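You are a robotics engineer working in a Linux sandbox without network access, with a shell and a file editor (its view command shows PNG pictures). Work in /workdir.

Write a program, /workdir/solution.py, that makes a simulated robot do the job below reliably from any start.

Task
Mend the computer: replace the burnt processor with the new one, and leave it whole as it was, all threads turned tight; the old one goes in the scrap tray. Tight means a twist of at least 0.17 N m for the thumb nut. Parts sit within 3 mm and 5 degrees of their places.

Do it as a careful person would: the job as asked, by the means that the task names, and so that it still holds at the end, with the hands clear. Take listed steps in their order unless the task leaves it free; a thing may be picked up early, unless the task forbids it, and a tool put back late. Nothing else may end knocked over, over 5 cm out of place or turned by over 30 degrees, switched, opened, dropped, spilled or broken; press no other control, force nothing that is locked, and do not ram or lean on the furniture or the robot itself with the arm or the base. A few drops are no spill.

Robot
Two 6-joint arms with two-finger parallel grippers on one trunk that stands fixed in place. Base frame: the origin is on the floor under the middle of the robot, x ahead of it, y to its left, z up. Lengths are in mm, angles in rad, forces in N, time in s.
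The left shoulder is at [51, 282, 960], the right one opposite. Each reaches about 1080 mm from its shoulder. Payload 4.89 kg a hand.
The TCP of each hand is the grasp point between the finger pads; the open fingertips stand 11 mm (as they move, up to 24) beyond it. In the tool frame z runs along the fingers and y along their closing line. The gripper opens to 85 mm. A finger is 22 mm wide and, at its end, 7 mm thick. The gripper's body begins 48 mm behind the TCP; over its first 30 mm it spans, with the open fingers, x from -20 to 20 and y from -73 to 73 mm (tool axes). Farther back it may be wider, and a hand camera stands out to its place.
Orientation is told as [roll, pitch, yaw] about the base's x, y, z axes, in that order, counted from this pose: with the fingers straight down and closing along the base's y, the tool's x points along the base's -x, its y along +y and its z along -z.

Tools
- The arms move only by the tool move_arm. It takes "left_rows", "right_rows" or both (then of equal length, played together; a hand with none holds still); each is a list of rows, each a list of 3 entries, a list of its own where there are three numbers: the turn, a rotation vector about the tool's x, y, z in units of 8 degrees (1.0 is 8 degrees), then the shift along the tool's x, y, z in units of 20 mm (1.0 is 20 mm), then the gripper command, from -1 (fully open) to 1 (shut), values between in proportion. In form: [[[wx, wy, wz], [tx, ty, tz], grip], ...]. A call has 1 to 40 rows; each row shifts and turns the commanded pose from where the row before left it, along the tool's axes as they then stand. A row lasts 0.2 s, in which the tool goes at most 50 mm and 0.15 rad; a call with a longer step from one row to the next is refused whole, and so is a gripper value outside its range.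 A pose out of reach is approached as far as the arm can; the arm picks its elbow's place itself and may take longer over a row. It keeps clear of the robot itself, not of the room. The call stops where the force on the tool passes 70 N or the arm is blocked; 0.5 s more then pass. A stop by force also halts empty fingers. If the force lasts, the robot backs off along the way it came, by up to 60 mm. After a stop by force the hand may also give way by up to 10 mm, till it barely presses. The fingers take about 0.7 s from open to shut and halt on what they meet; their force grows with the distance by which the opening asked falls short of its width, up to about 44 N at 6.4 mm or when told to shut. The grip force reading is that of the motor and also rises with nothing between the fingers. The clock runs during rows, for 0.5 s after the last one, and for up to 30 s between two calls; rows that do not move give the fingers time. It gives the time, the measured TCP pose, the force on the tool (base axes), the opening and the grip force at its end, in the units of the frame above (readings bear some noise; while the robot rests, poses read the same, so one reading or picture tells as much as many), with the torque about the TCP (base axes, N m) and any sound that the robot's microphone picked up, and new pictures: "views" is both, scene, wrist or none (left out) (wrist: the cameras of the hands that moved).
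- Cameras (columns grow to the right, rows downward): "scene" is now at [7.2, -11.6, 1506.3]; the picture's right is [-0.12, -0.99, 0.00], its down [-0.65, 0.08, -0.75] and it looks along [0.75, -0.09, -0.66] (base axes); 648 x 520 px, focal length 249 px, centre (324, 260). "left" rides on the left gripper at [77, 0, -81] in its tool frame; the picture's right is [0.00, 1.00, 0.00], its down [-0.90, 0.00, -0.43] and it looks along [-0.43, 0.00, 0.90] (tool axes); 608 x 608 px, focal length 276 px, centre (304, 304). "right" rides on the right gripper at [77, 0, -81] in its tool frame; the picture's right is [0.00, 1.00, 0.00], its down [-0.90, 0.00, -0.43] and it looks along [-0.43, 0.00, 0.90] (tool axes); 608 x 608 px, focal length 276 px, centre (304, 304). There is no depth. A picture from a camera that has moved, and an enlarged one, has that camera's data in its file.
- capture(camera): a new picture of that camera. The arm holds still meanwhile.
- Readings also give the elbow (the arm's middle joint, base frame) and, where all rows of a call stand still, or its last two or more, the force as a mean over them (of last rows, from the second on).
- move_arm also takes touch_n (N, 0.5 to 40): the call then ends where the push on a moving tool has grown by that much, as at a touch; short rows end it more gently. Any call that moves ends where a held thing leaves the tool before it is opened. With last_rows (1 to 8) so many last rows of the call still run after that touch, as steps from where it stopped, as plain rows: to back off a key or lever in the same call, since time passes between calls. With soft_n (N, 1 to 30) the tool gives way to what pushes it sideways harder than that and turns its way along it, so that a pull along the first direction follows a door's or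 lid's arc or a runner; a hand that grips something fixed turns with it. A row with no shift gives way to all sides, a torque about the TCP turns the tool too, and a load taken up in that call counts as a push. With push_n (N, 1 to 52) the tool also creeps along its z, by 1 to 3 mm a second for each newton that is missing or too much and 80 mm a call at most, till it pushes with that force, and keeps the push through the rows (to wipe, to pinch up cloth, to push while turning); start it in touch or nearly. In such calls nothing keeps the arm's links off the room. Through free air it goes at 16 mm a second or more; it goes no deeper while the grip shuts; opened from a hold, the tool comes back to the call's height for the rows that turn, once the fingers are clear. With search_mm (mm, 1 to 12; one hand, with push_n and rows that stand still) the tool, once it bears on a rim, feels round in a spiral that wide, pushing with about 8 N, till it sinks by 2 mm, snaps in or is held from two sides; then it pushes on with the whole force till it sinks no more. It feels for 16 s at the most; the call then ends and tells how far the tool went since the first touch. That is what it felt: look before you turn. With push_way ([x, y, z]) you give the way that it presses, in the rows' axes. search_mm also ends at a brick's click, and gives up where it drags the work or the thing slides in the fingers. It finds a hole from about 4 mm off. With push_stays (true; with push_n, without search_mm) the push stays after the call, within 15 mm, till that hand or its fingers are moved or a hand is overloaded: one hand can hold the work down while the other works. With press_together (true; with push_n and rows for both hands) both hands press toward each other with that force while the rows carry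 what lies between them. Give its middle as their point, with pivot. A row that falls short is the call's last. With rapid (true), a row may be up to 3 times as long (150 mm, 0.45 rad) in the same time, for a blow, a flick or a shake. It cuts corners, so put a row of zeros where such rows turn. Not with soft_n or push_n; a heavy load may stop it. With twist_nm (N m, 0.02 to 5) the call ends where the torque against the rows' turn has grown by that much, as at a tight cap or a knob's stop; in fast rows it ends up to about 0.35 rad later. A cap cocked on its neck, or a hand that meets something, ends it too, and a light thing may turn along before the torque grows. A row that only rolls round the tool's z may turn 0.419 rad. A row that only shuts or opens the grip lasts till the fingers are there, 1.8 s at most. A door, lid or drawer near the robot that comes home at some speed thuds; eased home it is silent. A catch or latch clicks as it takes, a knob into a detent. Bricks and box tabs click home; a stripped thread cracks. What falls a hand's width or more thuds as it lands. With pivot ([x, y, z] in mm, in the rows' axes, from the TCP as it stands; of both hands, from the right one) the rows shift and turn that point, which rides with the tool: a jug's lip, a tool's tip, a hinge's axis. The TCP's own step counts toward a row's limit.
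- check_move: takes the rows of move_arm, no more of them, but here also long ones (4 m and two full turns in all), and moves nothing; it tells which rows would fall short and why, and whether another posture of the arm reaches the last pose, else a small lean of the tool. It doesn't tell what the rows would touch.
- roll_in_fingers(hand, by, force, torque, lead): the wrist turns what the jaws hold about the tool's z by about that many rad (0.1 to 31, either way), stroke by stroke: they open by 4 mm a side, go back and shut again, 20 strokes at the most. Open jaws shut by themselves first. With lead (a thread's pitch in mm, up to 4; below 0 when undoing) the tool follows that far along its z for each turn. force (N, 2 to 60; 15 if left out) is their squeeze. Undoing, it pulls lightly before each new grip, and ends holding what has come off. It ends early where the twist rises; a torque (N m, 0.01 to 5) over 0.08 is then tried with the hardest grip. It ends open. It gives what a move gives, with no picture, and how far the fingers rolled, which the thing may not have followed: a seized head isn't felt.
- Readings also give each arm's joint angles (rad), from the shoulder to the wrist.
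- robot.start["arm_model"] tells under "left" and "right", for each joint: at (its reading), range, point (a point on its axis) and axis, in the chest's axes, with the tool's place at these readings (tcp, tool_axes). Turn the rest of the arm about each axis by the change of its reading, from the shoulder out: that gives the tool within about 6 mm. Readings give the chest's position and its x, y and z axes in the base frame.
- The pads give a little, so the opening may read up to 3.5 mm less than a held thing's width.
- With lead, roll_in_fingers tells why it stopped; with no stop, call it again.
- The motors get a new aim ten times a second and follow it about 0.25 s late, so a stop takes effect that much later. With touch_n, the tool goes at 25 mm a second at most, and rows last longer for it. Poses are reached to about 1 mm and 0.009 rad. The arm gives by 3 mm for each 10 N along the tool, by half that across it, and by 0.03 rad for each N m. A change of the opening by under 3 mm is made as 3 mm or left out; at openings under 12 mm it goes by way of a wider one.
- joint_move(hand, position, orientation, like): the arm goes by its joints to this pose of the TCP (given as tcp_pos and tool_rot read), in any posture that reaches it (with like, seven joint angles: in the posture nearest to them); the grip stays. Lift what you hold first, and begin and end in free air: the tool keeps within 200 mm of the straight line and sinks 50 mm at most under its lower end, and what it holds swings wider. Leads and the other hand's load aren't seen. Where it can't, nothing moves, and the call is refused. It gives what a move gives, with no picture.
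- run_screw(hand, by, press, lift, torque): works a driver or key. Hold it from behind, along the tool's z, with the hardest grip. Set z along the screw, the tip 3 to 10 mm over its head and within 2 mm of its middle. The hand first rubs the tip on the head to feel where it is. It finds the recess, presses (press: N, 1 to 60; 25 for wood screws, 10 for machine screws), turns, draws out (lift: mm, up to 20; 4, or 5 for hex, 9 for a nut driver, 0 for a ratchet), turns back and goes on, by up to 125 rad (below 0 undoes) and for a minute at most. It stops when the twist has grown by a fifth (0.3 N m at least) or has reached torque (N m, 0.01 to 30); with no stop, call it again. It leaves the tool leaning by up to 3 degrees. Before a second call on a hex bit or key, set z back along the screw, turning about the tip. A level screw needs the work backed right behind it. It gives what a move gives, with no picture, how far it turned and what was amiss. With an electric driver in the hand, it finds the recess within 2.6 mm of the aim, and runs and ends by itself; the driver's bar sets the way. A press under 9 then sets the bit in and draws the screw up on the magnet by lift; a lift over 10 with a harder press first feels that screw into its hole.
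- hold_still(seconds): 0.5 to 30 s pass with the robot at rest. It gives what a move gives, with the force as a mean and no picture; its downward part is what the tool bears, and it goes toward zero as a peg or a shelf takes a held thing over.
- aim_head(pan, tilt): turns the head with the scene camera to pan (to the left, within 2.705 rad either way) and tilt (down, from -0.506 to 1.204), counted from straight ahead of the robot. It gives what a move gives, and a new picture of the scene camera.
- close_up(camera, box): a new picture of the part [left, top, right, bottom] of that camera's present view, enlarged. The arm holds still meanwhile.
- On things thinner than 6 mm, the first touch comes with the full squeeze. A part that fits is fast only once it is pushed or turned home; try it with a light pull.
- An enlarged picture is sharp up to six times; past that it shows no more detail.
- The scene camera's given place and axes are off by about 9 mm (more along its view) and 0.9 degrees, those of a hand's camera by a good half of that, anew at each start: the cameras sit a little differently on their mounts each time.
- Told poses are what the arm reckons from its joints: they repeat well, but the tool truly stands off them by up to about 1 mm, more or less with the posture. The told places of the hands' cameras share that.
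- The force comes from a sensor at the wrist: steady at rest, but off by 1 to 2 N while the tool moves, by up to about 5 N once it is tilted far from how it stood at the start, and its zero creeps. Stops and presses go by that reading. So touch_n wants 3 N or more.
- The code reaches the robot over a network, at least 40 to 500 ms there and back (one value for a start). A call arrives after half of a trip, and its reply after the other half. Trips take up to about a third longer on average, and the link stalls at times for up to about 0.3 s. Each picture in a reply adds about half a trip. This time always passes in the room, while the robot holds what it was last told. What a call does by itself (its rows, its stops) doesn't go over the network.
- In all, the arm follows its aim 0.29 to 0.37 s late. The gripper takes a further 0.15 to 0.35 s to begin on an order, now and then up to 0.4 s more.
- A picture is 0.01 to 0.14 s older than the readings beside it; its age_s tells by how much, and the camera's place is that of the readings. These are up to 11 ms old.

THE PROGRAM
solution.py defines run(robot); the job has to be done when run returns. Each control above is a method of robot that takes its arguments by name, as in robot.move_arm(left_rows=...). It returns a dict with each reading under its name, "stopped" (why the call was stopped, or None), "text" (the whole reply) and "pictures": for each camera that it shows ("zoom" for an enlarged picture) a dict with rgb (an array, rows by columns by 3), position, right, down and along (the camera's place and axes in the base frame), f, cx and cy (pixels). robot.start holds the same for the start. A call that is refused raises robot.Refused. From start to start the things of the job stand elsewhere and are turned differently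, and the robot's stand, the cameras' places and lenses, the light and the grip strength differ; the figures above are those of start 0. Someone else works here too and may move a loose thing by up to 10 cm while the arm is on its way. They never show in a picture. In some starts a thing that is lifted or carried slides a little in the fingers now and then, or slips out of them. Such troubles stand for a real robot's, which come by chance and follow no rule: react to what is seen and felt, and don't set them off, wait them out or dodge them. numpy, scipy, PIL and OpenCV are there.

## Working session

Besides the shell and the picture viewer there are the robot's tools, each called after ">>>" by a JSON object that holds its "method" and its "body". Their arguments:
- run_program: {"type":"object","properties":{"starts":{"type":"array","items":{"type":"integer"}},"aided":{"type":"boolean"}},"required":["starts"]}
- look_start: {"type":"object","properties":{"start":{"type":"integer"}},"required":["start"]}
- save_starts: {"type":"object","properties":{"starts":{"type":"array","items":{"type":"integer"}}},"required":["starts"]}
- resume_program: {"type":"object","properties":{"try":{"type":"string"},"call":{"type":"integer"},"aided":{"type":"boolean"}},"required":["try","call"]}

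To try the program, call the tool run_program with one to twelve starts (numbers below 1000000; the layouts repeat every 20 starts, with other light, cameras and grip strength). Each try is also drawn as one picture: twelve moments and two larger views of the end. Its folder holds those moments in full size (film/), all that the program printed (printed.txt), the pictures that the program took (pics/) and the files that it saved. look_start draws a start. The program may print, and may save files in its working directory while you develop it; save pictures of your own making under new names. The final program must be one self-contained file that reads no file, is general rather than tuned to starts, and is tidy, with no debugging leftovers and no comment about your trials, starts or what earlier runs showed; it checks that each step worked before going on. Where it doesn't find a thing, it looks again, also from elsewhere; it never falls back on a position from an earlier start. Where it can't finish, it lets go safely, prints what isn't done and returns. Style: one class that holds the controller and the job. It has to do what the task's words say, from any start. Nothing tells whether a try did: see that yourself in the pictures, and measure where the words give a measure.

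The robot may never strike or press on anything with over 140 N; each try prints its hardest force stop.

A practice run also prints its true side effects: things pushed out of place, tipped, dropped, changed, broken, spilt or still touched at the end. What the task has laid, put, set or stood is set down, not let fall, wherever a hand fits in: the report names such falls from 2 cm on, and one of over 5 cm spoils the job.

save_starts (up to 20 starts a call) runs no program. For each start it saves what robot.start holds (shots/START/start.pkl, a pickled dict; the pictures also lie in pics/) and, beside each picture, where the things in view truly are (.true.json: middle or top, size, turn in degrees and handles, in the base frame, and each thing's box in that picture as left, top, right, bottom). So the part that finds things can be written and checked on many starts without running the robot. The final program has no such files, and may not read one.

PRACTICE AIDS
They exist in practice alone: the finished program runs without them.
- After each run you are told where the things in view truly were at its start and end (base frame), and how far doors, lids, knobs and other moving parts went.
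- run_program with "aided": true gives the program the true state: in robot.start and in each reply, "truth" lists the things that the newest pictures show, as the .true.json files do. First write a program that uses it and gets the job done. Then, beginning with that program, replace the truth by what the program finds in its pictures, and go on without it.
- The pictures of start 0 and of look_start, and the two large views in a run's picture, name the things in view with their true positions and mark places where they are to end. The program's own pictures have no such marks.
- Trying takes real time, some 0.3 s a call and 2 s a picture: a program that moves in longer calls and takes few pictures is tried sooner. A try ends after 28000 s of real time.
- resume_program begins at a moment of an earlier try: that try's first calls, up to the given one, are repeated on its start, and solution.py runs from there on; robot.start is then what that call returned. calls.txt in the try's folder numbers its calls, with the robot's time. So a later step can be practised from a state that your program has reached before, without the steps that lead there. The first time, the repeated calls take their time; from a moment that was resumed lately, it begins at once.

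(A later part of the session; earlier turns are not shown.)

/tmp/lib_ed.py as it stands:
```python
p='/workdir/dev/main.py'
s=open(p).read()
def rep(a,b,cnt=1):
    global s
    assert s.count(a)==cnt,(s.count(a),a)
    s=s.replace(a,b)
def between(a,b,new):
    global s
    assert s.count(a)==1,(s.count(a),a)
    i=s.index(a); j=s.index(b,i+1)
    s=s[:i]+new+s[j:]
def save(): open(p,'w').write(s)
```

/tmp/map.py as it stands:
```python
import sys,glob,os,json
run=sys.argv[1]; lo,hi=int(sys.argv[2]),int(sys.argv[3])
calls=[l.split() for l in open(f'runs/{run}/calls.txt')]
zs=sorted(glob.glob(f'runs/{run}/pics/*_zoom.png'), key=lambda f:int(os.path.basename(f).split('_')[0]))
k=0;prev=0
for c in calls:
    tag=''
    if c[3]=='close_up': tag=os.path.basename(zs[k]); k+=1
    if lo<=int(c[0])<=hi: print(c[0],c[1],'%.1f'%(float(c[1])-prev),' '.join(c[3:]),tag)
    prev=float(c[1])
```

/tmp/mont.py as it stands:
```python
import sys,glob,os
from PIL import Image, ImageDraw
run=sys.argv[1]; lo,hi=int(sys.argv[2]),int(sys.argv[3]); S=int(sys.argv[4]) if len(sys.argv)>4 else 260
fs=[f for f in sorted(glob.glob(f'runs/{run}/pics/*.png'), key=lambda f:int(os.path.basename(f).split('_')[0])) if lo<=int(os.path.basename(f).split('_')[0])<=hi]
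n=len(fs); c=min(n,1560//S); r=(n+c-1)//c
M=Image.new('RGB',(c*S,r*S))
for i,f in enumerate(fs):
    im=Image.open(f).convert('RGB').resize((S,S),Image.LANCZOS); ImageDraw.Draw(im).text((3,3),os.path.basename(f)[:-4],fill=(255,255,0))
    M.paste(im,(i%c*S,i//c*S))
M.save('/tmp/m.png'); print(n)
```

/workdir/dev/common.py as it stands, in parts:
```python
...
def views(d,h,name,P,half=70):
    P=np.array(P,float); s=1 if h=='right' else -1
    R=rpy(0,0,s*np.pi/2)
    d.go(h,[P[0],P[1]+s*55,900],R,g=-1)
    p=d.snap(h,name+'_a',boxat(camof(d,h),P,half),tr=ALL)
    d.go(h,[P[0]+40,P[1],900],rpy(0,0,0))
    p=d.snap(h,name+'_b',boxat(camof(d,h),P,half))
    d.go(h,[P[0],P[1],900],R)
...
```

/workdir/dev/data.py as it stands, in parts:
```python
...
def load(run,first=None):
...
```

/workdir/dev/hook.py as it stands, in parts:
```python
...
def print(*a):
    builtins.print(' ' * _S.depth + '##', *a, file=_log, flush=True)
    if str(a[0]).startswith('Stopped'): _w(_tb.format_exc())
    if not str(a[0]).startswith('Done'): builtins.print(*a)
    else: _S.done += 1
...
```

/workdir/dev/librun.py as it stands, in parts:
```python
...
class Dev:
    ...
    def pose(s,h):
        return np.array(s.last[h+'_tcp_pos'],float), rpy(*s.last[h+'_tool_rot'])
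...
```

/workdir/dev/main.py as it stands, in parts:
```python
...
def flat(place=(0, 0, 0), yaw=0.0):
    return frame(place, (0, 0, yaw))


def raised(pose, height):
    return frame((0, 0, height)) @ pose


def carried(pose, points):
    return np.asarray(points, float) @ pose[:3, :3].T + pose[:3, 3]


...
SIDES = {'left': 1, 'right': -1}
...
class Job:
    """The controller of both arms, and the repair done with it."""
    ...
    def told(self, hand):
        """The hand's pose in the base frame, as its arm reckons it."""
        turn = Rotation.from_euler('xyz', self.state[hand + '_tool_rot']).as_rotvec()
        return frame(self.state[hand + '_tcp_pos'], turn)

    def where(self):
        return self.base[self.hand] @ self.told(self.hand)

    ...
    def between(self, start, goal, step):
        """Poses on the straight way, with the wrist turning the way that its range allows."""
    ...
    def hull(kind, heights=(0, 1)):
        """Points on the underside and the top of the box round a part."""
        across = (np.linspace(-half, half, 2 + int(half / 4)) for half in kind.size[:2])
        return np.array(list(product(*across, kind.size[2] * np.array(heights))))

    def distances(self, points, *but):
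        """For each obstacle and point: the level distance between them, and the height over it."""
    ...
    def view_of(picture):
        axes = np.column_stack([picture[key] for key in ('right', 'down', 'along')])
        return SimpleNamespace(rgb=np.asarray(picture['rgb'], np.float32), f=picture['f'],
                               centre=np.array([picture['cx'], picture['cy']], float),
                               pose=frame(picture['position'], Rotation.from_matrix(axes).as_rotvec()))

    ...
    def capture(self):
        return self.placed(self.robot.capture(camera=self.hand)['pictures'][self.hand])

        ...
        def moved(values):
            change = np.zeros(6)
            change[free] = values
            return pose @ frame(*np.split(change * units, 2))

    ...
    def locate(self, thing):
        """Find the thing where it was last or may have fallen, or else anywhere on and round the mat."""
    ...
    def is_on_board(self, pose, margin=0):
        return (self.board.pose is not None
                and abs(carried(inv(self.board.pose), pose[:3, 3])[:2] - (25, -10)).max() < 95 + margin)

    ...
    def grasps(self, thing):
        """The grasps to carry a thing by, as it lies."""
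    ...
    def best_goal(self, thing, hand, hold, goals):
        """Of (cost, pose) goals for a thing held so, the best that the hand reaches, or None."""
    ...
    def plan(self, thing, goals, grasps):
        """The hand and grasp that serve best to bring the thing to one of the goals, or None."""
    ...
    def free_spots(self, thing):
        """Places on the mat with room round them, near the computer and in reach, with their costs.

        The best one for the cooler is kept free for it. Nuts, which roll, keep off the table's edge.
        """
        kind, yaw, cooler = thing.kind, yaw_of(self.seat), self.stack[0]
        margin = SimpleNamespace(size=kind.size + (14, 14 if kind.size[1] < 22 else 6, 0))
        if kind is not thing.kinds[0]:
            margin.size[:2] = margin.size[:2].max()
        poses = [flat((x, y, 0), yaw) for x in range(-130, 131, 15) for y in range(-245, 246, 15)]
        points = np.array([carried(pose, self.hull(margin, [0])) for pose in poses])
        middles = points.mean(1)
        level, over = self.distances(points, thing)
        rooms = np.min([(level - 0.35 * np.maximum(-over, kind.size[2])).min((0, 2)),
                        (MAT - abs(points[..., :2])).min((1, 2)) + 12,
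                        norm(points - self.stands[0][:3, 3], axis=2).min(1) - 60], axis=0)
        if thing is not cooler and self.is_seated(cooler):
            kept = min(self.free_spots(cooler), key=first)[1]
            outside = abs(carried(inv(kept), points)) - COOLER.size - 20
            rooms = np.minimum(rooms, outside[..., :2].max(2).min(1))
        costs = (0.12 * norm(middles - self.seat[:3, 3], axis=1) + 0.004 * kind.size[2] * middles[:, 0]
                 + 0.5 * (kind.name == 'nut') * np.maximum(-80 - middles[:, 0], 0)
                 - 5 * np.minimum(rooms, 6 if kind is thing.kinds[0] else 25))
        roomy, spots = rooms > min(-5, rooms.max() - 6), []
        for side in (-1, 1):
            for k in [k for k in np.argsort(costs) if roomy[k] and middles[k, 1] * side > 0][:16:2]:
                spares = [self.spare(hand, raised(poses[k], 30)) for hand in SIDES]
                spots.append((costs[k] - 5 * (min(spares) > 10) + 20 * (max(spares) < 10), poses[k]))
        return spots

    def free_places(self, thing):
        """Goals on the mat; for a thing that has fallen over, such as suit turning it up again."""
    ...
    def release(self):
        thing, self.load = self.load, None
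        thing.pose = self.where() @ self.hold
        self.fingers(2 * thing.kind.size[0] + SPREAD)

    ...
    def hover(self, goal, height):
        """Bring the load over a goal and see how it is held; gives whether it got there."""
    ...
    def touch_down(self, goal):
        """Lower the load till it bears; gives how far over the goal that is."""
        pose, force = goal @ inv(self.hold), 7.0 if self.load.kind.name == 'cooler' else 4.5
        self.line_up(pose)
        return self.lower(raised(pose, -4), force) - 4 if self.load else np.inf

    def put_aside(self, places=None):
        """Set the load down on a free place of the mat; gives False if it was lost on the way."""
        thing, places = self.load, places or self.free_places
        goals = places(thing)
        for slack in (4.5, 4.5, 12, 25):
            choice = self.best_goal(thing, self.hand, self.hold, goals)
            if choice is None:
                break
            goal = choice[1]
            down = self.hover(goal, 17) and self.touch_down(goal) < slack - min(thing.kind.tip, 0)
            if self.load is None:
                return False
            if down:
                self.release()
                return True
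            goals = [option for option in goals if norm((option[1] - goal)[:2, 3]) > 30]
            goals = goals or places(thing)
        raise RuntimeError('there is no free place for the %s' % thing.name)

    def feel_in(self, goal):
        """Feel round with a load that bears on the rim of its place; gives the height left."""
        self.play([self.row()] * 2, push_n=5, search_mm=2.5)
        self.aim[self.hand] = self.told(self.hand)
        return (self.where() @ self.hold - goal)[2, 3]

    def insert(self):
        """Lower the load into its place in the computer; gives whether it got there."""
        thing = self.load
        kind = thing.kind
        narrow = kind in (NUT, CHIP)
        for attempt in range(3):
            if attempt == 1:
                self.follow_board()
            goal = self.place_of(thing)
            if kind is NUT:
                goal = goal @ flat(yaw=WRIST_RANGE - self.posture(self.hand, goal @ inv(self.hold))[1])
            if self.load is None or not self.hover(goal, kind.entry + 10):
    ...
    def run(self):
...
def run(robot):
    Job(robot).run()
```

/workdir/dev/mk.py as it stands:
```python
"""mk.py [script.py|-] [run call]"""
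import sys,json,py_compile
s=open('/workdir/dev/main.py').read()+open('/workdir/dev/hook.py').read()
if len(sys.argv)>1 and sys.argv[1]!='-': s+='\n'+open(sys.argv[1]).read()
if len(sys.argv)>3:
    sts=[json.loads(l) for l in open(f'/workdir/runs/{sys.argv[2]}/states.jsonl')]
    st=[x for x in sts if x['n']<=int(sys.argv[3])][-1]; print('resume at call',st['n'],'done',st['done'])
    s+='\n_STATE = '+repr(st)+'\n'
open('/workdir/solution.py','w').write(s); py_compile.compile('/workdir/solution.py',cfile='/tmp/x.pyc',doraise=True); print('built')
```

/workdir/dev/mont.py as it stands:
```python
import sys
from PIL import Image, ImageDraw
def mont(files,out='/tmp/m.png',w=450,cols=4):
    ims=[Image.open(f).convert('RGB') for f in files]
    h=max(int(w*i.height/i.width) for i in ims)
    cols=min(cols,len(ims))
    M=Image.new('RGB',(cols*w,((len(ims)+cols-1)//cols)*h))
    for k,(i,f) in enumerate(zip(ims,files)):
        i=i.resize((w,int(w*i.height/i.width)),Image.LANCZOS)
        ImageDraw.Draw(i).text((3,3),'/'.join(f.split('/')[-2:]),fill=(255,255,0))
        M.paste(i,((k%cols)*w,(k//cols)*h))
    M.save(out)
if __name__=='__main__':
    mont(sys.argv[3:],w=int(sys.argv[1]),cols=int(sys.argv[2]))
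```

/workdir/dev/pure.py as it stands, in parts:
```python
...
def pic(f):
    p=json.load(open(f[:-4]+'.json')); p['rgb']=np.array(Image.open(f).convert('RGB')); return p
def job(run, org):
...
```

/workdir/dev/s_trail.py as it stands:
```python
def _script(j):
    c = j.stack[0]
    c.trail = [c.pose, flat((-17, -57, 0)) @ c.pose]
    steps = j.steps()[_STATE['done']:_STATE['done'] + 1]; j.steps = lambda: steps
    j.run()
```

```bash
cd /workdir; python3 /tmp/map.py 041_start514 281 328 | tr '\n' ';'; echo; echo; for r in runs/03[3-4]_* runs/038_* runs/04[01]_*; do awk -v r=$r '{d=$2-p; p=$2; if ($4=="move_arm" && d>10.5) printf "%s call %s %.1f\n", r, $1, d}' $r/calls.txt; done | sed 's/runs.//' | tr '\n' ';' | cut -c1-2500; python3 /tmp/mont.py 041_start514 324 375 300
```

```text
281 574.1 2.9 move_arm ;282 577.2 3.1 move_arm ;283 577.3 0.1 close_up 324_zoom.png;284 579.0 1.7 move_arm ;285 580.9 1.9 move_arm ;286 582.1 1.2 move_arm ;287 599.4 17.3 move_arm ;288 600.9 1.5 move_arm ;289 602.2 1.3 move_arm ;290 604.7 2.5 move_arm ;291 604.8 0.1 close_up 333_zoom.png;292 610.1 5.3 move_arm ;293 610.2 0.1 close_up 335_zoom.png;294 614.5 4.3 move_arm ;295 617.6 3.1 move_arm ;296 617.6 0.0 close_up 338_zoom.png;297 619.4 1.8 move_arm ;298 621.3 1.9 move_arm ;299 622.5 1.2 move_arm ;300 629.9 7.4 move_arm ;301 631.2 1.3 move_arm ;302 632.4 1.2 move_arm ;303 634.3 1.9 move_arm ;304 634.4 0.1 close_up 347_zoom.png;305 638.3 3.9 move_arm ;306 638.4 0.1 close_up 349_zoom.png;307 641.6 3.2 move_arm ;308 641.7 0.1 close_up 351_zoom.png;309 645.5 3.8 move_arm ;310 645.6 0.1 close_up 353_zoom.png;311 648.2 2.6 move_arm ;312 648.2 0.0 close_up 355_zoom.png;313 649.7 1.5 move_arm ;314 653.6 3.9 move_arm ;315 655.8 2.2 move_arm ;316 656.9 1.1 move_arm ;317 658.0 1.1 move_arm ;318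 660.7 2.7 move_arm ;319 661.6 0.9 move_arm ;320 661.7 0.1 close_up 363_zoom.png;321 663.4 1.7 move_arm ;322 665.0 1.6 move_arm ;323 667.4 2.4 move_arm ;324 692.1 24.7 move_arm ;325 693.8 1.7 move_arm ;326 695.0 1.2 move_arm ;327 696.9 1.9 move_arm ;328 697.0 0.1 close_up 372_zoom.png;

033_start200 call 50 14.5;033_start202 call 52 15.6;033_start203 call 52 16.3;033_start204 call 50 15.6;033_start205 call 52 12.9;033_start206 call 52 12.3;033_start207 call 52 15.5;033_start207 call 342 21.1;033_start208 call 52 14.7;033_start209 call 52 15.7;033_start211 call 50 13.2;034_start212 call 52 20.5;034_start213 call 52 16.1;034_start214 call 52 19.8;034_start214 call 60 10.7;034_start215 call 50 15.1;034_start216 call 50 11.5;034_start216 call 60 10.7;034_start217 call 52 17.0;034_start218 call 52 17.4;034_start218 call 60 11.1;034_start218 call 337 17.6;034_start219 call 52 13.0;034_start326 call 62 10.6;034_start329 call 52 14.7;034_start332 call 52 19.4;034_start335 call 52 20.5;038_start218 call 52 16.2;038_start218 call 60 11.7;038_start400 call 50 19.5;038_start401 call 52 15.5;038_start402 call 52 13.7;038_start402 call 311 21.9;038_start402 call 313 23.9;038_start402 call 316 17.3;038_start402 call 319 21.1;038_start402 call 321 23.0;038_start402 call 323 19.0;038_start402 call 326 15.4;038_start402 call 390 21.0;038_start402 call 392 12.4;038_start402 call 394 17.9;038_start402 call 397 22.0;038_start402 call 410 13.8;038_start402 call 412 14.3;038_start402 call 414 12.9;038_start402 call 416 13.5;038_start402 call 422 15.2;038_start402 call 424 14.4;038_start402 call 426 15.6;038_start402 call 428 14.1;038_start402 call 430 12.4;038_start402 call 432 14.7;038_start402 call 434 13.3;038_start403 call 52 13.3;038_start403 call 62 10.8;038_start403 call 336 11.7;038_start403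 call 338 21.2;038_start403 call 346 15.7;038_start403 call 348 18.8;038_start404 call 50 16.5;038_start404 call 58 10.7;038_start406 call 54 15.0;038_start407 call 52 18.7;038_start408 call 52 16.2;038_start408 call 313 22.5;038_start408 call 315 17.7;038_start408 call 317 18.9;038_start409 call 52 15.1;038_start409 call 62 11.2;038_start410 call 50 20.4;040_start500 call 52 21.4;040_start501 call 52 14.3;040_start502 call 52 11.5;040_start503 call 54 14.7;040_start504 call 50 17.7;040_start505 call 52 11.9;040_start506 call 52 17.3;040_start507 call 52 23.3;040_start508 call 52 12.8;040_start509 call 52 19.2;040_start510 call 469 18.2;040_start511 call 50 13.1;041_start512 call 52 15.8;041_start513 call 52 14.0;041_start513 call 60 12.2;041_start514 call 52 13.3;041_start514 call 287 17.3;041_start514 call 324 24.7;041_start515 call 52 15.3;041_start515 call 61 11.1;041_start516 call 52 15.8;041_start516 call 62 11.1;041_start517 call 52 16.2;041_start518 call 52 1
12
```

View /tmp/m.png

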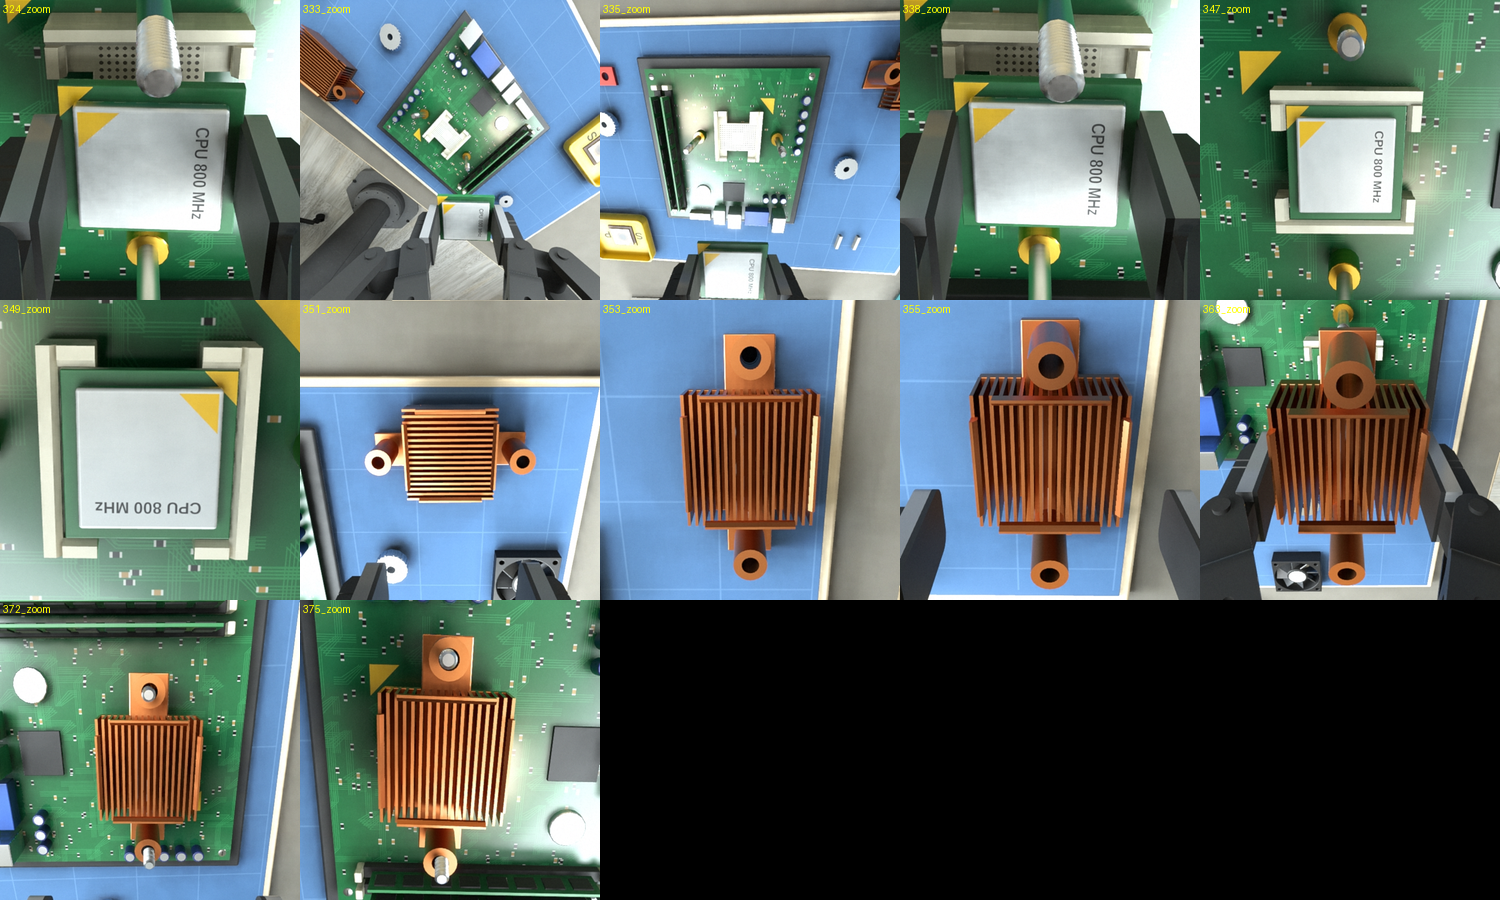

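```bash
cd /workdir; export OMP_NUM_THREADS=1; cat > /tmp/e3.py <<'EOF'
exec(open('/tmp/lib_ed.py').read())
between("    def put_aside(self, places=None):","    def feel_in(",'''    def put_aside(self, places=None):
        """Set the load down on a free place of the mat; gives False if it was lost on the way."""
        thing, places, tried = self.load, places or self.free_places, []
        for slack in (4.5, 4.5, 4.5, 12, 25):
            goals = [(cost + 400 * sum(norm((goal - other)[:2, 3]) < 30 for other in tried), goal)
                     for cost, goal in places(thing)]
            choice = self.best_goal(thing, self.hand, self.hold, goals)
            if choice is None:
                break
            goal = choice[1]
            if self.hover(goal, 17) and self.touch_down(goal) < slack - min(thing.kind.tip, 0) and self.load:
                self.release()
                return True
            if not (self.load and self.find_obstacle(goal)):
                tried.append(goal)
            if self.load is None:
                return False
        raise RuntimeError('there is no free place for the %s' % thing.name)

    def find_obstacle(self, goal):
        """The load has stopped short of a goal: look whether a thing of that height has been moved."""
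        def distance(thing):
            return norm((thing.pose - goal)[:2, 3])

        height = (self.where() @ self.hold - goal)[2, 3]
        suspects = [thing for thing in [self.tray] + self.parts
                    if thing is not self.load and abs(thing.pose[2, 3] + thing.kind.size[2] - height) < 4
                    and distance(thing) < 110 + norm(thing.kind.size[:2]) + norm(self.load.kind.size[:2])]
        for thing in sorted(suspects, key=distance):
            before = thing.pose
            self.locate(thing)
            if norm((thing.pose - before)[:2, 3]) > 5:
                return True
        return False

''')
save()
EOF
python3 /tmp/e3.py; awk 'length>110' dev/main.py
cat > /tmp/mc.py <<'EOF'
import sys,time; sys.path.insert(0,'/workdir/dev')
from pure import *
def mk(sx,sy):
    st=dict(pictures={h:pic(f'runs/041_start513/pics/000_{h}.png') for h in M.SIDES})
    for h in M.SIDES: st[h+'_tool_rot']=[0,0,0]; st[h+'_tcp_pos']=[540,430*M.SIDES[h],1030]
    j=M.Job(NS(start=st)); j.base={h:M.flat((-sx-60,-sy,-749)) for h in M.SIDES}
    j.seat=j.board.pose=M.flat((-60,0,0))
    for p,y in zip(j.parts,(0,0,0,0,0,42,-42)): p.home=M.flat((0,y,p.kind.level)); p.pose=j.seat@p.home
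    j.new.pose=M.flat((90,170,8)); j.stands=[j.new.pose]; j.tray.pose=M.flat((100,-190,0))
    return j
def choose(j,p):
    goals=j.free_places(p); h,g=j.plan(p,goals,j.grasps(p)); j.hand=h
    return h,inv(g),j.best_goal(p,h,inv(g),goals)[1]
rng=np.random.default_rng(0)
for sx,sy in ((755,-20),(805,30),(755,-120),(755,80)):
    j=mk(sx,sy)
    for p in j.stack[:0:-1]: p.pose=choose(j,p)[2]
    c=j.stack[0]; h,hold,goal=choose(j,c)
    print((sx,sy),[(p.name,p.pose[:2,3].round().tolist()) for p in j.stack[1:]],'cooler',h,goal[:2,3])
    j.load=c; j.hold=hold; out=[]
    for p in j.stack[1:]:
        old=p.pose; n=0
        for _ in range(3000):
            d=rng.uniform(-100,100,2)
            if norm(d)>100 or not (abs(old[:2,3]+d-goal[:2,3])<np.array((28,50))+0.7*p.kind.size[:2]).all(): continue
            p.pose=M.flat((*d,0))@old
            if j.distances(M.carried(p.pose,j.hull(p.kind,[0])),p)[0][1:].min()<2: continue
            b=j.best_goal(c,h,hold,j.free_places(c))
            gap=None if b is None else round(j.distances(M.carried(b[1],j.hull(c.kind,[0])),c)[0][1:].min())
            out.append((p.name[:5],gap)); n+=1
            if n>=8: break
        p.pose=old
    print('   ',out,flush=True)
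EOF
timeout 250 python3 /tmp/mc.py
```

```text
(755, -20) [('fan', [-10.0, 235.0]), ('clamp bar', [-130.0, -185.0]), ('first nut', [-25.0, 130.0]), ('second nut', [-70.0, -155.0])] cooler left [-115.  175.]
    [('fan', 22), ('fan', None), ('fan', None), ('fan', 28), ('fan', None), ('fan', None), ('fan', 28), ('fan', None), ('first', None), ('first', None), ('first', None), ('first', None), ('first', 31), ('first', None), ('first', None), ('first', None)]
(805, 30) [('fan', [-70.0, 190.0]), ('clamp bar', [-130.0, 160.0]), ('first nut', [-70.0, 130.0]), ('second nut', [-25.0, -155.0])] cooler left [-115. -185.]
    [('secon', None), ('secon', None), ('secon', None), ('secon', None), ('secon', None), ('secon', None), ('secon', None), ('secon', None)]
(755, -120) [('fan', [5.0, -155.0]), ('clamp bar', [-130.0, -185.0]), ('first nut', [-70.0, -155.0]), ('second nut', [-25.0, 130.0])] cooler right [-115.  175.]
    [('secon', 30), ('secon', 40), ('secon', 31), ('secon', 25), ('secon', 31), ('secon', 34), ('secon', 40), ('secon', 25)]
(755, 80) [('fan', [-70.0, 190.0]), ('clamp bar', [-130.0, 160.0]), ('first nut', [-70.0, 130.0]), ('second nut', [-25.0, -155.0])] cooler left [-115. -185.]
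    [('secon', 30), ('secon', 30), ('secon', 30), ('secon', 30), ('secon', 30), ('secon', 30), ('secon', 30), ('secon', 30)]
```

```bash
cd /workdir; export OMP_NUM_THREADS=1; cat > /tmp/e4.py <<'EOF'
exec(open('/tmp/lib_ed.py').read())
rep('''        roomy, spots = rooms > min(-5, rooms.max() - 6), []
        for side in (-1, 1):
            for k in [k for k in np.argsort(costs) if roomy[k] and middles[k, 1] * side > 0][:16:2]:
''','''        costs += 300 * (rooms <= min(-5, rooms.max() - 6))
        usable, spots = rooms > min(-22, rooms.max() - 6), []
        for side in (-1, 1):
            for k in [k for k in np.argsort(costs) if usable[k] and middles[k, 1] * side > 0][:16:2]:
''')
save()
EOF
python3 /tmp/e4.py; sed -i 's/out.append((p.name\[:5\],gap))/out.append((p.name[:3],gap,None if b is None else (b[1][:2,3].astype(int).tolist(),round(j.crowding(b[1]@inv(hold),c),1).item())))/' /tmp/mc.py; timeout 250 python3 /tmp/mc.py
```

```text
(755, -20) [('fan', [-10.0, 235.0]), ('clamp bar', [-130.0, -185.0]), ('first nut', [-25.0, 130.0]), ('second nut', [-70.0, -155.0])] cooler left [-115.  175.]
    [('fan', 22, ([-10, 220], 0.0)), ('fan', 10, ([-130, 145], 0.0)), ('fan', 12, ([-10, 205], 0.0)), ('fan', 28, ([-10, 220], 0.0)), ('fan', 13, ([-10, 205], 0.0)), ('fan', 13, ([-10, 205], 0.0)), ('fan', 28, ([-10, 220], 0.0)), ('fan', 6, ([-130, 235], 0.0)), ('fir', 23, ([-130, 235], 0.0)), ('fir', 10, ([-55, 145], 0.0)), ('fir', 10, ([-40, 145], 0.0)), ('fir', 10, ([-40, 145], 0.0)), ('fir', 31, ([-115, 220], 0.0)), ('fir', 10, ([-25, 145], 0.0)), ('fir', 10, ([-40, 145], 0.0)), ('fir', 19, ([-130, 235], 0.0))]
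(805, 30) [('fan', [-70.0, 190.0]), ('clamp bar', [-130.0, 160.0]), ('first nut', [-70.0, 130.0]), ('second nut', [-25.0, -155.0])] cooler left [-115. -185.]
    [('sec', 10, ([5, 145], 0.0)), ('sec', 10, ([5, 145], 0.0)), ('sec', 10, ([5, 145], 0.0)), ('sec', 10, ([5, 145], 0.0)), ('sec', 10, ([5, 145], 0.0)), ('sec', 10, ([5, 145], 0.0)), ('sec', 10, ([5, 145], 0.0)), ('sec', 10, ([5, 145], 0.0))]
(755, -120) [('fan', [5.0, -155.0]), ('clamp bar', [-130.0, -185.0]), ('first nut', [-70.0, -155.0]), ('second nut', [-25.0, 130.0])] cooler right [-115.  175.]
    [('sec', 30, ([-115, 220], 0.0)), ('sec', 40, ([-115, 220], 0.0)), ('sec', 31, ([-25, 175], 0.0)), ('sec', 25, ([-25, 160], 0.0)), ('sec', 31, ([-115, 220], 0.0)), ('sec', 34, ([-25, 220], 0.0)), ('sec', 40, ([-40, 175], 0.0)), ('sec', 25, ([-25, 160], 0.0))]
(755, 80) [('fan', [-70.0, 190.0]), ('clamp bar', [-130.0, 160.0]), ('first nut', [-70.0, 130.0]), ('second nut', [-25.0, -155.0])] cooler left [-115. -185.]
    [('sec', 30, ([-25, -185], 0.0)), ('sec', 30, ([-10, -185], 0.0)), ('sec', 30, ([-10, -185], 0.0)), ('sec', 30, ([-10, -185], 0.0)), ('sec', 30, ([-10, -185], 0.0)), ('sec', 30, ([-10, -185], 0.0)), ('sec', 30, ([-25, -185], 0.0)), ('sec', 30, ([-10, -185], 0.0))]
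```

```bash
cd /workdir; export OMP_NUM_THREADS=1; cat > /tmp/st513.py <<'EOF'
import sys; sys.path.insert(0,'/workdir/dev')
from pure import *
j=job('041_start513',(815.4,-20,749)); print(j.miss)
L=lambda a: None if a is None else np.asarray(a).tolist()
seat=M.flat((-59.8,0.2,0)); homes=[M.flat((0,y,p.kind.level)) for p,y in zip(j.parts,(0,0,0,0,0,42,-42))]
poses=[M.flat((90,170,8)),seat@homes[1],seat@homes[2],M.flat((-10,235,0)),M.flat((-130,-185,0)),M.flat((-25,130,0)),M.flat((-70,-155,0))]
st=dict(n=225,done=5,org=[815.4,-20,749],hand='left',opening=dict(left=0.0,right=85.0),seat=L(seat),stands=[L(poses[0])],
  base={h:L(j.sight[h][0]) for h in M.SIDES},mount={h:L(np.eye(4)) for h in M.SIDES},sight={h:L(j.sight[h]) for h in M.SIDES},
  lens={h:(j.lens[h].f,L(j.lens[h].centre)) for h in M.SIDES},
  things=[(0,L(seat),None,False),(0,L(M.flat((100,-190,0))),None,False)]+[(0,L(p),L(h),False) for p,h in zip(poses,homes)])
open('/workdir/dev/s_513.py','w').write('_STATE = '+repr(st)+'''
def _script(j):
    for h in SIDES:
        v = j.view_of(j.robot.capture(camera=h)['pictures'][h])
        j.mount[h] = inv(j.told(h)) @ v.pose @ j.sight[h][1]
    j.load, j.hold = j.stack[0], inv(j.where()) @ flat((-115, 175, 17))
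    steps = [('put the cooler aside', j.put_aside, ())] + j.steps()[6:]; j.steps = lambda: steps
    j.run()
''')
EOF
python3 /tmp/st513.py && python3 dev/mk.py dev/s_513.py
```

```text
{'left': (10, np.float64(0.09)), 'right': (11, np.float64(0.12))}
built
```

>>> {"method": "resume_program", "body": {"try": "041_start513", "call": 225}}

```text
start 513: the program ran to its end; ended at 1280 s after 410 calls; force stops 0; side effects: none; picture: runs/042_start513/film.png
truly, at the start (base frame, mm): new processor middle [905.0, 150.0, 760.0], turned -90.0 degrees; copper cooler middle [755.0, -20.0, 798.0], turned -90.0 degrees; cooler fan middle [755.0, -20.0, 811.0], turned -90.0 degrees; clamp bar middle [755.0, -20.0, 821.0], turned -90.0 degrees; thumb nut middle [755.0, 22.0, 831.0], turned -90.0 degrees; thumb nut middle [755.0, -62.0, 831.0], turned -90.0 degrees; retro scrap top [915.0, -210.0, 753.0], turned -90.0 degrees
truly, at the end (base frame, mm): new processor middle [753.0, -20.0, 776.0], turned -90.0 degrees; copper cooler middle [754.0, -21.0, 798.0], turned -90.0 degrees; cooler fan middle [754.0, -21.0, 811.0], turned -90.0 degrees; clamp bar middle [753.0, -20.0, 821.0], turned -90.0 degrees; thumb nut middle [754.0, 21.0, 831.0], turned -80.0 degrees; thumb nut middle [754.0, -63.0, 831.0], turned -129.0 degrees; burnt processor middle [912.0, -215.0, 756.0], turned -1.0 degrees; retro scrap top [915.0, -210.0, 753.0], turned -90.0 degrees
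Looking for the first nut.
The burnt processor has slipped out of the fingers.
The first nut has slipped out of the fingers.
The nut bore a twist of 0.28 N m.
The nut bore a twist of 0.33 N m.
```

```bash
cd /workdir; grep -v "^ *\.[0-9]" runs/042_start513/log.txt | grep -v "refine\|has_colours" | cut -c1-170 | head -52; grep -n "feel_in" runs/042_start513/log.txt; python3 - <<'EOF'
import json,glob,os
from PIL import Image
V=[json.loads(l) for l in open('/workdir/runs/042_start513/views.jsonl')]
fs=sorted(glob.glob('/workdir/runs/042_start513/pics/*.png'),key=lambda f:int(os.path.basename(f).split('_')[0]))[-len(V):][:10]
M=Image.new('RGB',(1500,600))
for i,f in enumerate(fs): M.paste(Image.open(f).convert('RGB').resize((300,300)),(i%5*300,i//5*300))
M.save('/tmp/m.png')
EOF
```

```text
> put_aside
 > hover [-115.0 175.0 0.0 y0.0 l0.0,0.0] 17
   < close_up v230 
  < check_hold None hold [0.1 -0.2 -29.6 y90.0 l0.0,0.2] at [-114.2 175.1 17.0 y-0.0 l-0.0,0.0]
 < hover True 
 > touch_down [-115.0 175.0 0.0 y0.0 l0.0,0.0]
  < lower 19.70 at [-114.8 175.2 45.3 y-90.0 l-0.2,0.0] goal [-114.8 175.2 25.6 y-90.0 l-0.2,0.0]
 < touch_down 15.70 
 > locate first nut
  > inspect first nut first nut 2
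   < close_up v235 
   < recognise () 
   < confirm False nut[-25.0 130.0 0.0 y0.0 l0.0,0.0]
   < close_up v237 
   < recognise () 
   < confirm False nut[-25.0 130.0 0.0 y0.0 l0.0,0.0]
  < inspect False nut[-25.0 130.0 0.0 y0.0 l0.0,0.0]
  ## Looking for the first nut.
  > search first nut gen 0.00 (0)
   < capture v240 
   > inspect first nut <nut [-101.3 170.4 0.0 y0.0 l0.0,0.0] 0.85>
    < close_up v242 
    < recognise (<nut [-101.3 170.3 0.0 y0.0 l0.0,0.0] 0.94>) 
    < confirm False nut[-25.0 130.0 0.0 y0.0 l0.0,0.0]
    < close_up v244 
    < recognise (<nut [-101.3 170.2 0.0 y0.0 l0.0,0.0] 0.95>) 
    < confirm True nut[-101.3 170.2 0.0 y0.0 l0.0,0.0]
   < inspect True nut[-101.3 170.2 0.0 y0.0 l0.0,0.0]
  < search True 
 < locate None 
 > hover [-40.0 145.0 0.0 y0.0 l0.0,0.0] 17
   < close_up v247 
  < check_hold None hold [0.1 -0.2 -29.6 y90.0 l0.0,0.2] at [-39.8 144.4 17.3 y0.0 l-0.0,-0.1]
 < hover True 
 > touch_down [-40.0 145.0 0.0 y0.0 l0.0,0.0]
  < lower 4.58 at [-40.0 144.8 30.2 y-90.0 l-0.2,-0.1] goal [-39.8 145.2 25.6 y-90.0 l-0.2,0.0]
 < touch_down 0.58 
< put_aside True 
## Done: put the cooler aside
> locate scrap tray
 > inspect scrap tray scrap tray 2
  < close_up v254 
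  < recognise (<tray [100.4 -189.4 0.0 y-0.1 l0.0,0.0] 0.90>) 
  < confirm False tray[100.0 -190.0 0.0 y0.0 l0.0,0.0]
  < close_up v256 
  < recognise (<tray [100.4 -189.3 0.0 y0.0 l0.0,0.0] 0.99>) 
  < confirm True tray[100.4 -189.3 0.0 y0.0 l0.0,0.0]
 < inspect True tray[100.4 -189.3 0.0 y0.0 l0.0,0.0]
< locate None 
> locate burnt processor
 > inspect burnt processor burnt processor 2
  < close_up v258 
295: > feel_in [-60.6 0.2 24.2 y-0.0 l0.0,0.0]
298: < feel_in -0.19 
673: > feel_in [-60.6 42.2 74.7 y109.8 l0.0,0.0]
676: < feel_in 5.93 
835: > feel_in [-60.7 -41.8 74.7 y87.9 l0.0,0.0]
838: < feel_in 6.11 
```

View /tmp/m.png

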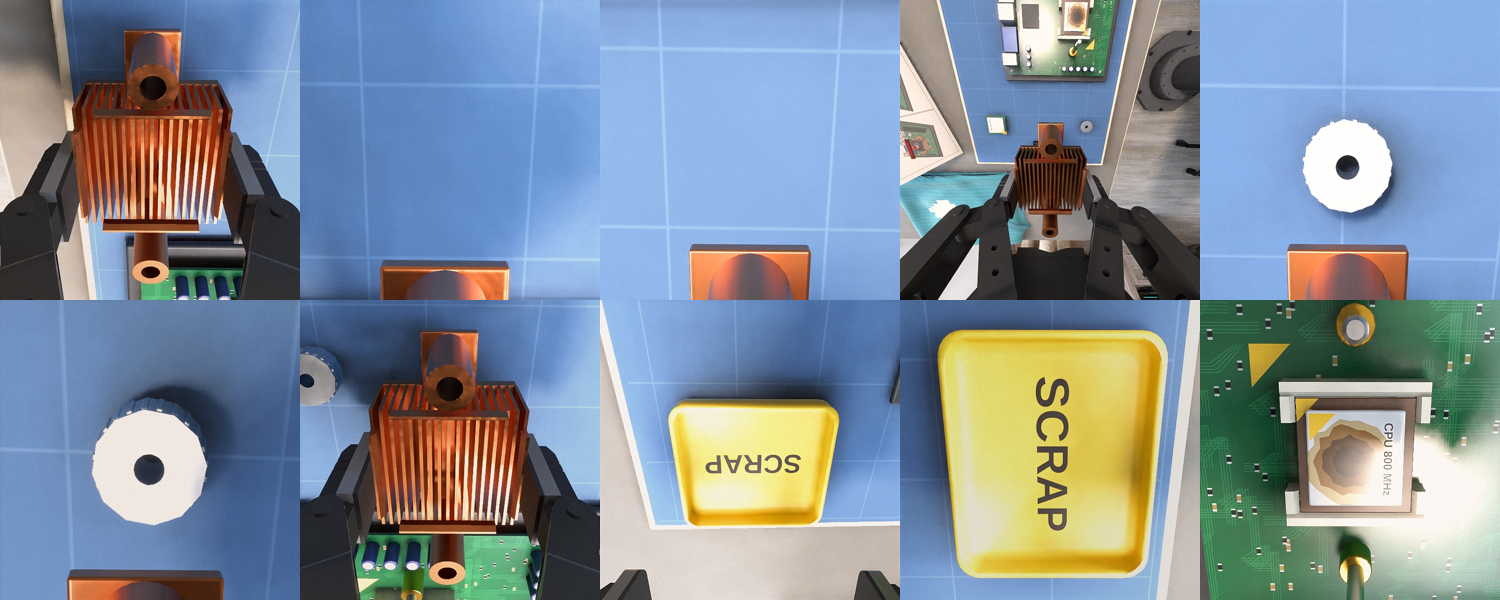

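```bash
cd /workdir; export OMP_NUM_THREADS=1; cat > /tmp/e5.py <<'EOF'
exec(open('/tmp/lib_ed.py').read())
rep('''                    if thing is not self.load and abs(thing.pose[2, 3] + thing.kind.size[2] - height) < 4
''','''                    if thing is not self.load and not self.is_on_board(thing.pose)
                    and abs(thing.pose[2, 3] + thing.kind.size[2] - height) < 4
''')
save()
EOF
python3 /tmp/e5.py; awk 'length>110' dev/main.py; cat > /tmp/fo.py <<'EOF'
exec(open('/tmp/mc.py').read().split("rng=")[0])
j=mk(755,-20)
for p in j.stack[:0:-1]: p.pose=choose(j,p)[2]
c=j.stack[0]; h,hold,goal=choose(j,c); j.load,j.hold=c,hold
for z in (15.7,12,30,68):
    seen=[]; j.where=lambda: M.raised(goal,z)@inv(hold); j.locate=lambda t: seen.append(t.name)
    print(z,j.find_obstacle(goal),seen)
EOF
python3 /tmp/fo.py; cp dev/main.py solution.py; cp dev/main.py dev/main_043.py; diff dev/main_040.py solution.py
```

```text
15.7 False ['first nut', 'fan']
12 False ['first nut', 'fan']
30 False []
68 False []
1169c1169,1170
<         roomy, spots = rooms > min(-5, rooms.max() - 6), []
---
>         costs += 300 * (rooms <= min(-5, rooms.max() - 6))
>         usable, spots = rooms > min(-22, rooms.max() - 6), []
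1171c1172
<             for k in [k for k in np.argsort(costs) if roomy[k] and middles[k, 1] * side > 0][:16:2]:
---
>             for k in [k for k in np.argsort(costs) if usable[k] and middles[k, 1] * side > 0][:16:2]:
1284,1286c1285,1288
<         thing, places = self.load, places or self.free_places
<         goals = places(thing)
<         for slack in (4.5, 4.5, 12, 25):
---
>         thing, places, tried = self.load, places or self.free_places, []
>         for slack in (4.5, 4.5, 4.5, 12, 25):
>             goals = [(cost + 400 * sum(norm((goal - other)[:2, 3]) < 30 for other in tried), goal)
>                      for cost, goal in places(thing)]
1291,1294c1293
<             down = self.hover(goal, 17) and self.touch_down(goal) < slack - min(thing.kind.tip, 0)
<             if self.load is None:
<                 return False
<             if down:
---
>             if self.hover(goal, 17) and self.touch_down(goal) < slack - min(thing.kind.tip, 0) and self.load:
1297,1298c1296,1299
<             goals = [option for option in goals if norm((option[1] - goal)[:2, 3]) > 30]
<             goals = goals or places(thing)
---
>             if not (self.load and self.find_obstacle(goal)):
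>                 tried.append(goal)
>             if self.load is None:
>                 return False
1299a1301,1317
> 
>     def find_obstacle(self, goal):
>         """The load has stopped short of a goal: look whether a thing of that height has been moved."""
>         def distance(thing):
>             return norm((thing.pose - goal)[:2, 3])
> 
>         height = (self.where() @ self.hold - goal)[2, 3]
>         suspects = [thing for thing in [self.tray] + self.parts
>                     if thing is not self.load and not self.is_on_board(thing.pose)
>                     and abs(thing.pose[2, 3] + thing.kind.size[2] - height) < 4
>                     and distance(thing) < 110 + norm(thing.kind.size[:2]) + norm(self.load.kind.size[:2])]
>         for thing in sorted(suspects, key=distance):
>             before = thing.pose
>             self.locate(thing)
>             if norm((thing.pose - before)[:2, 3]) > 5:
>                 return True
>         return False
```

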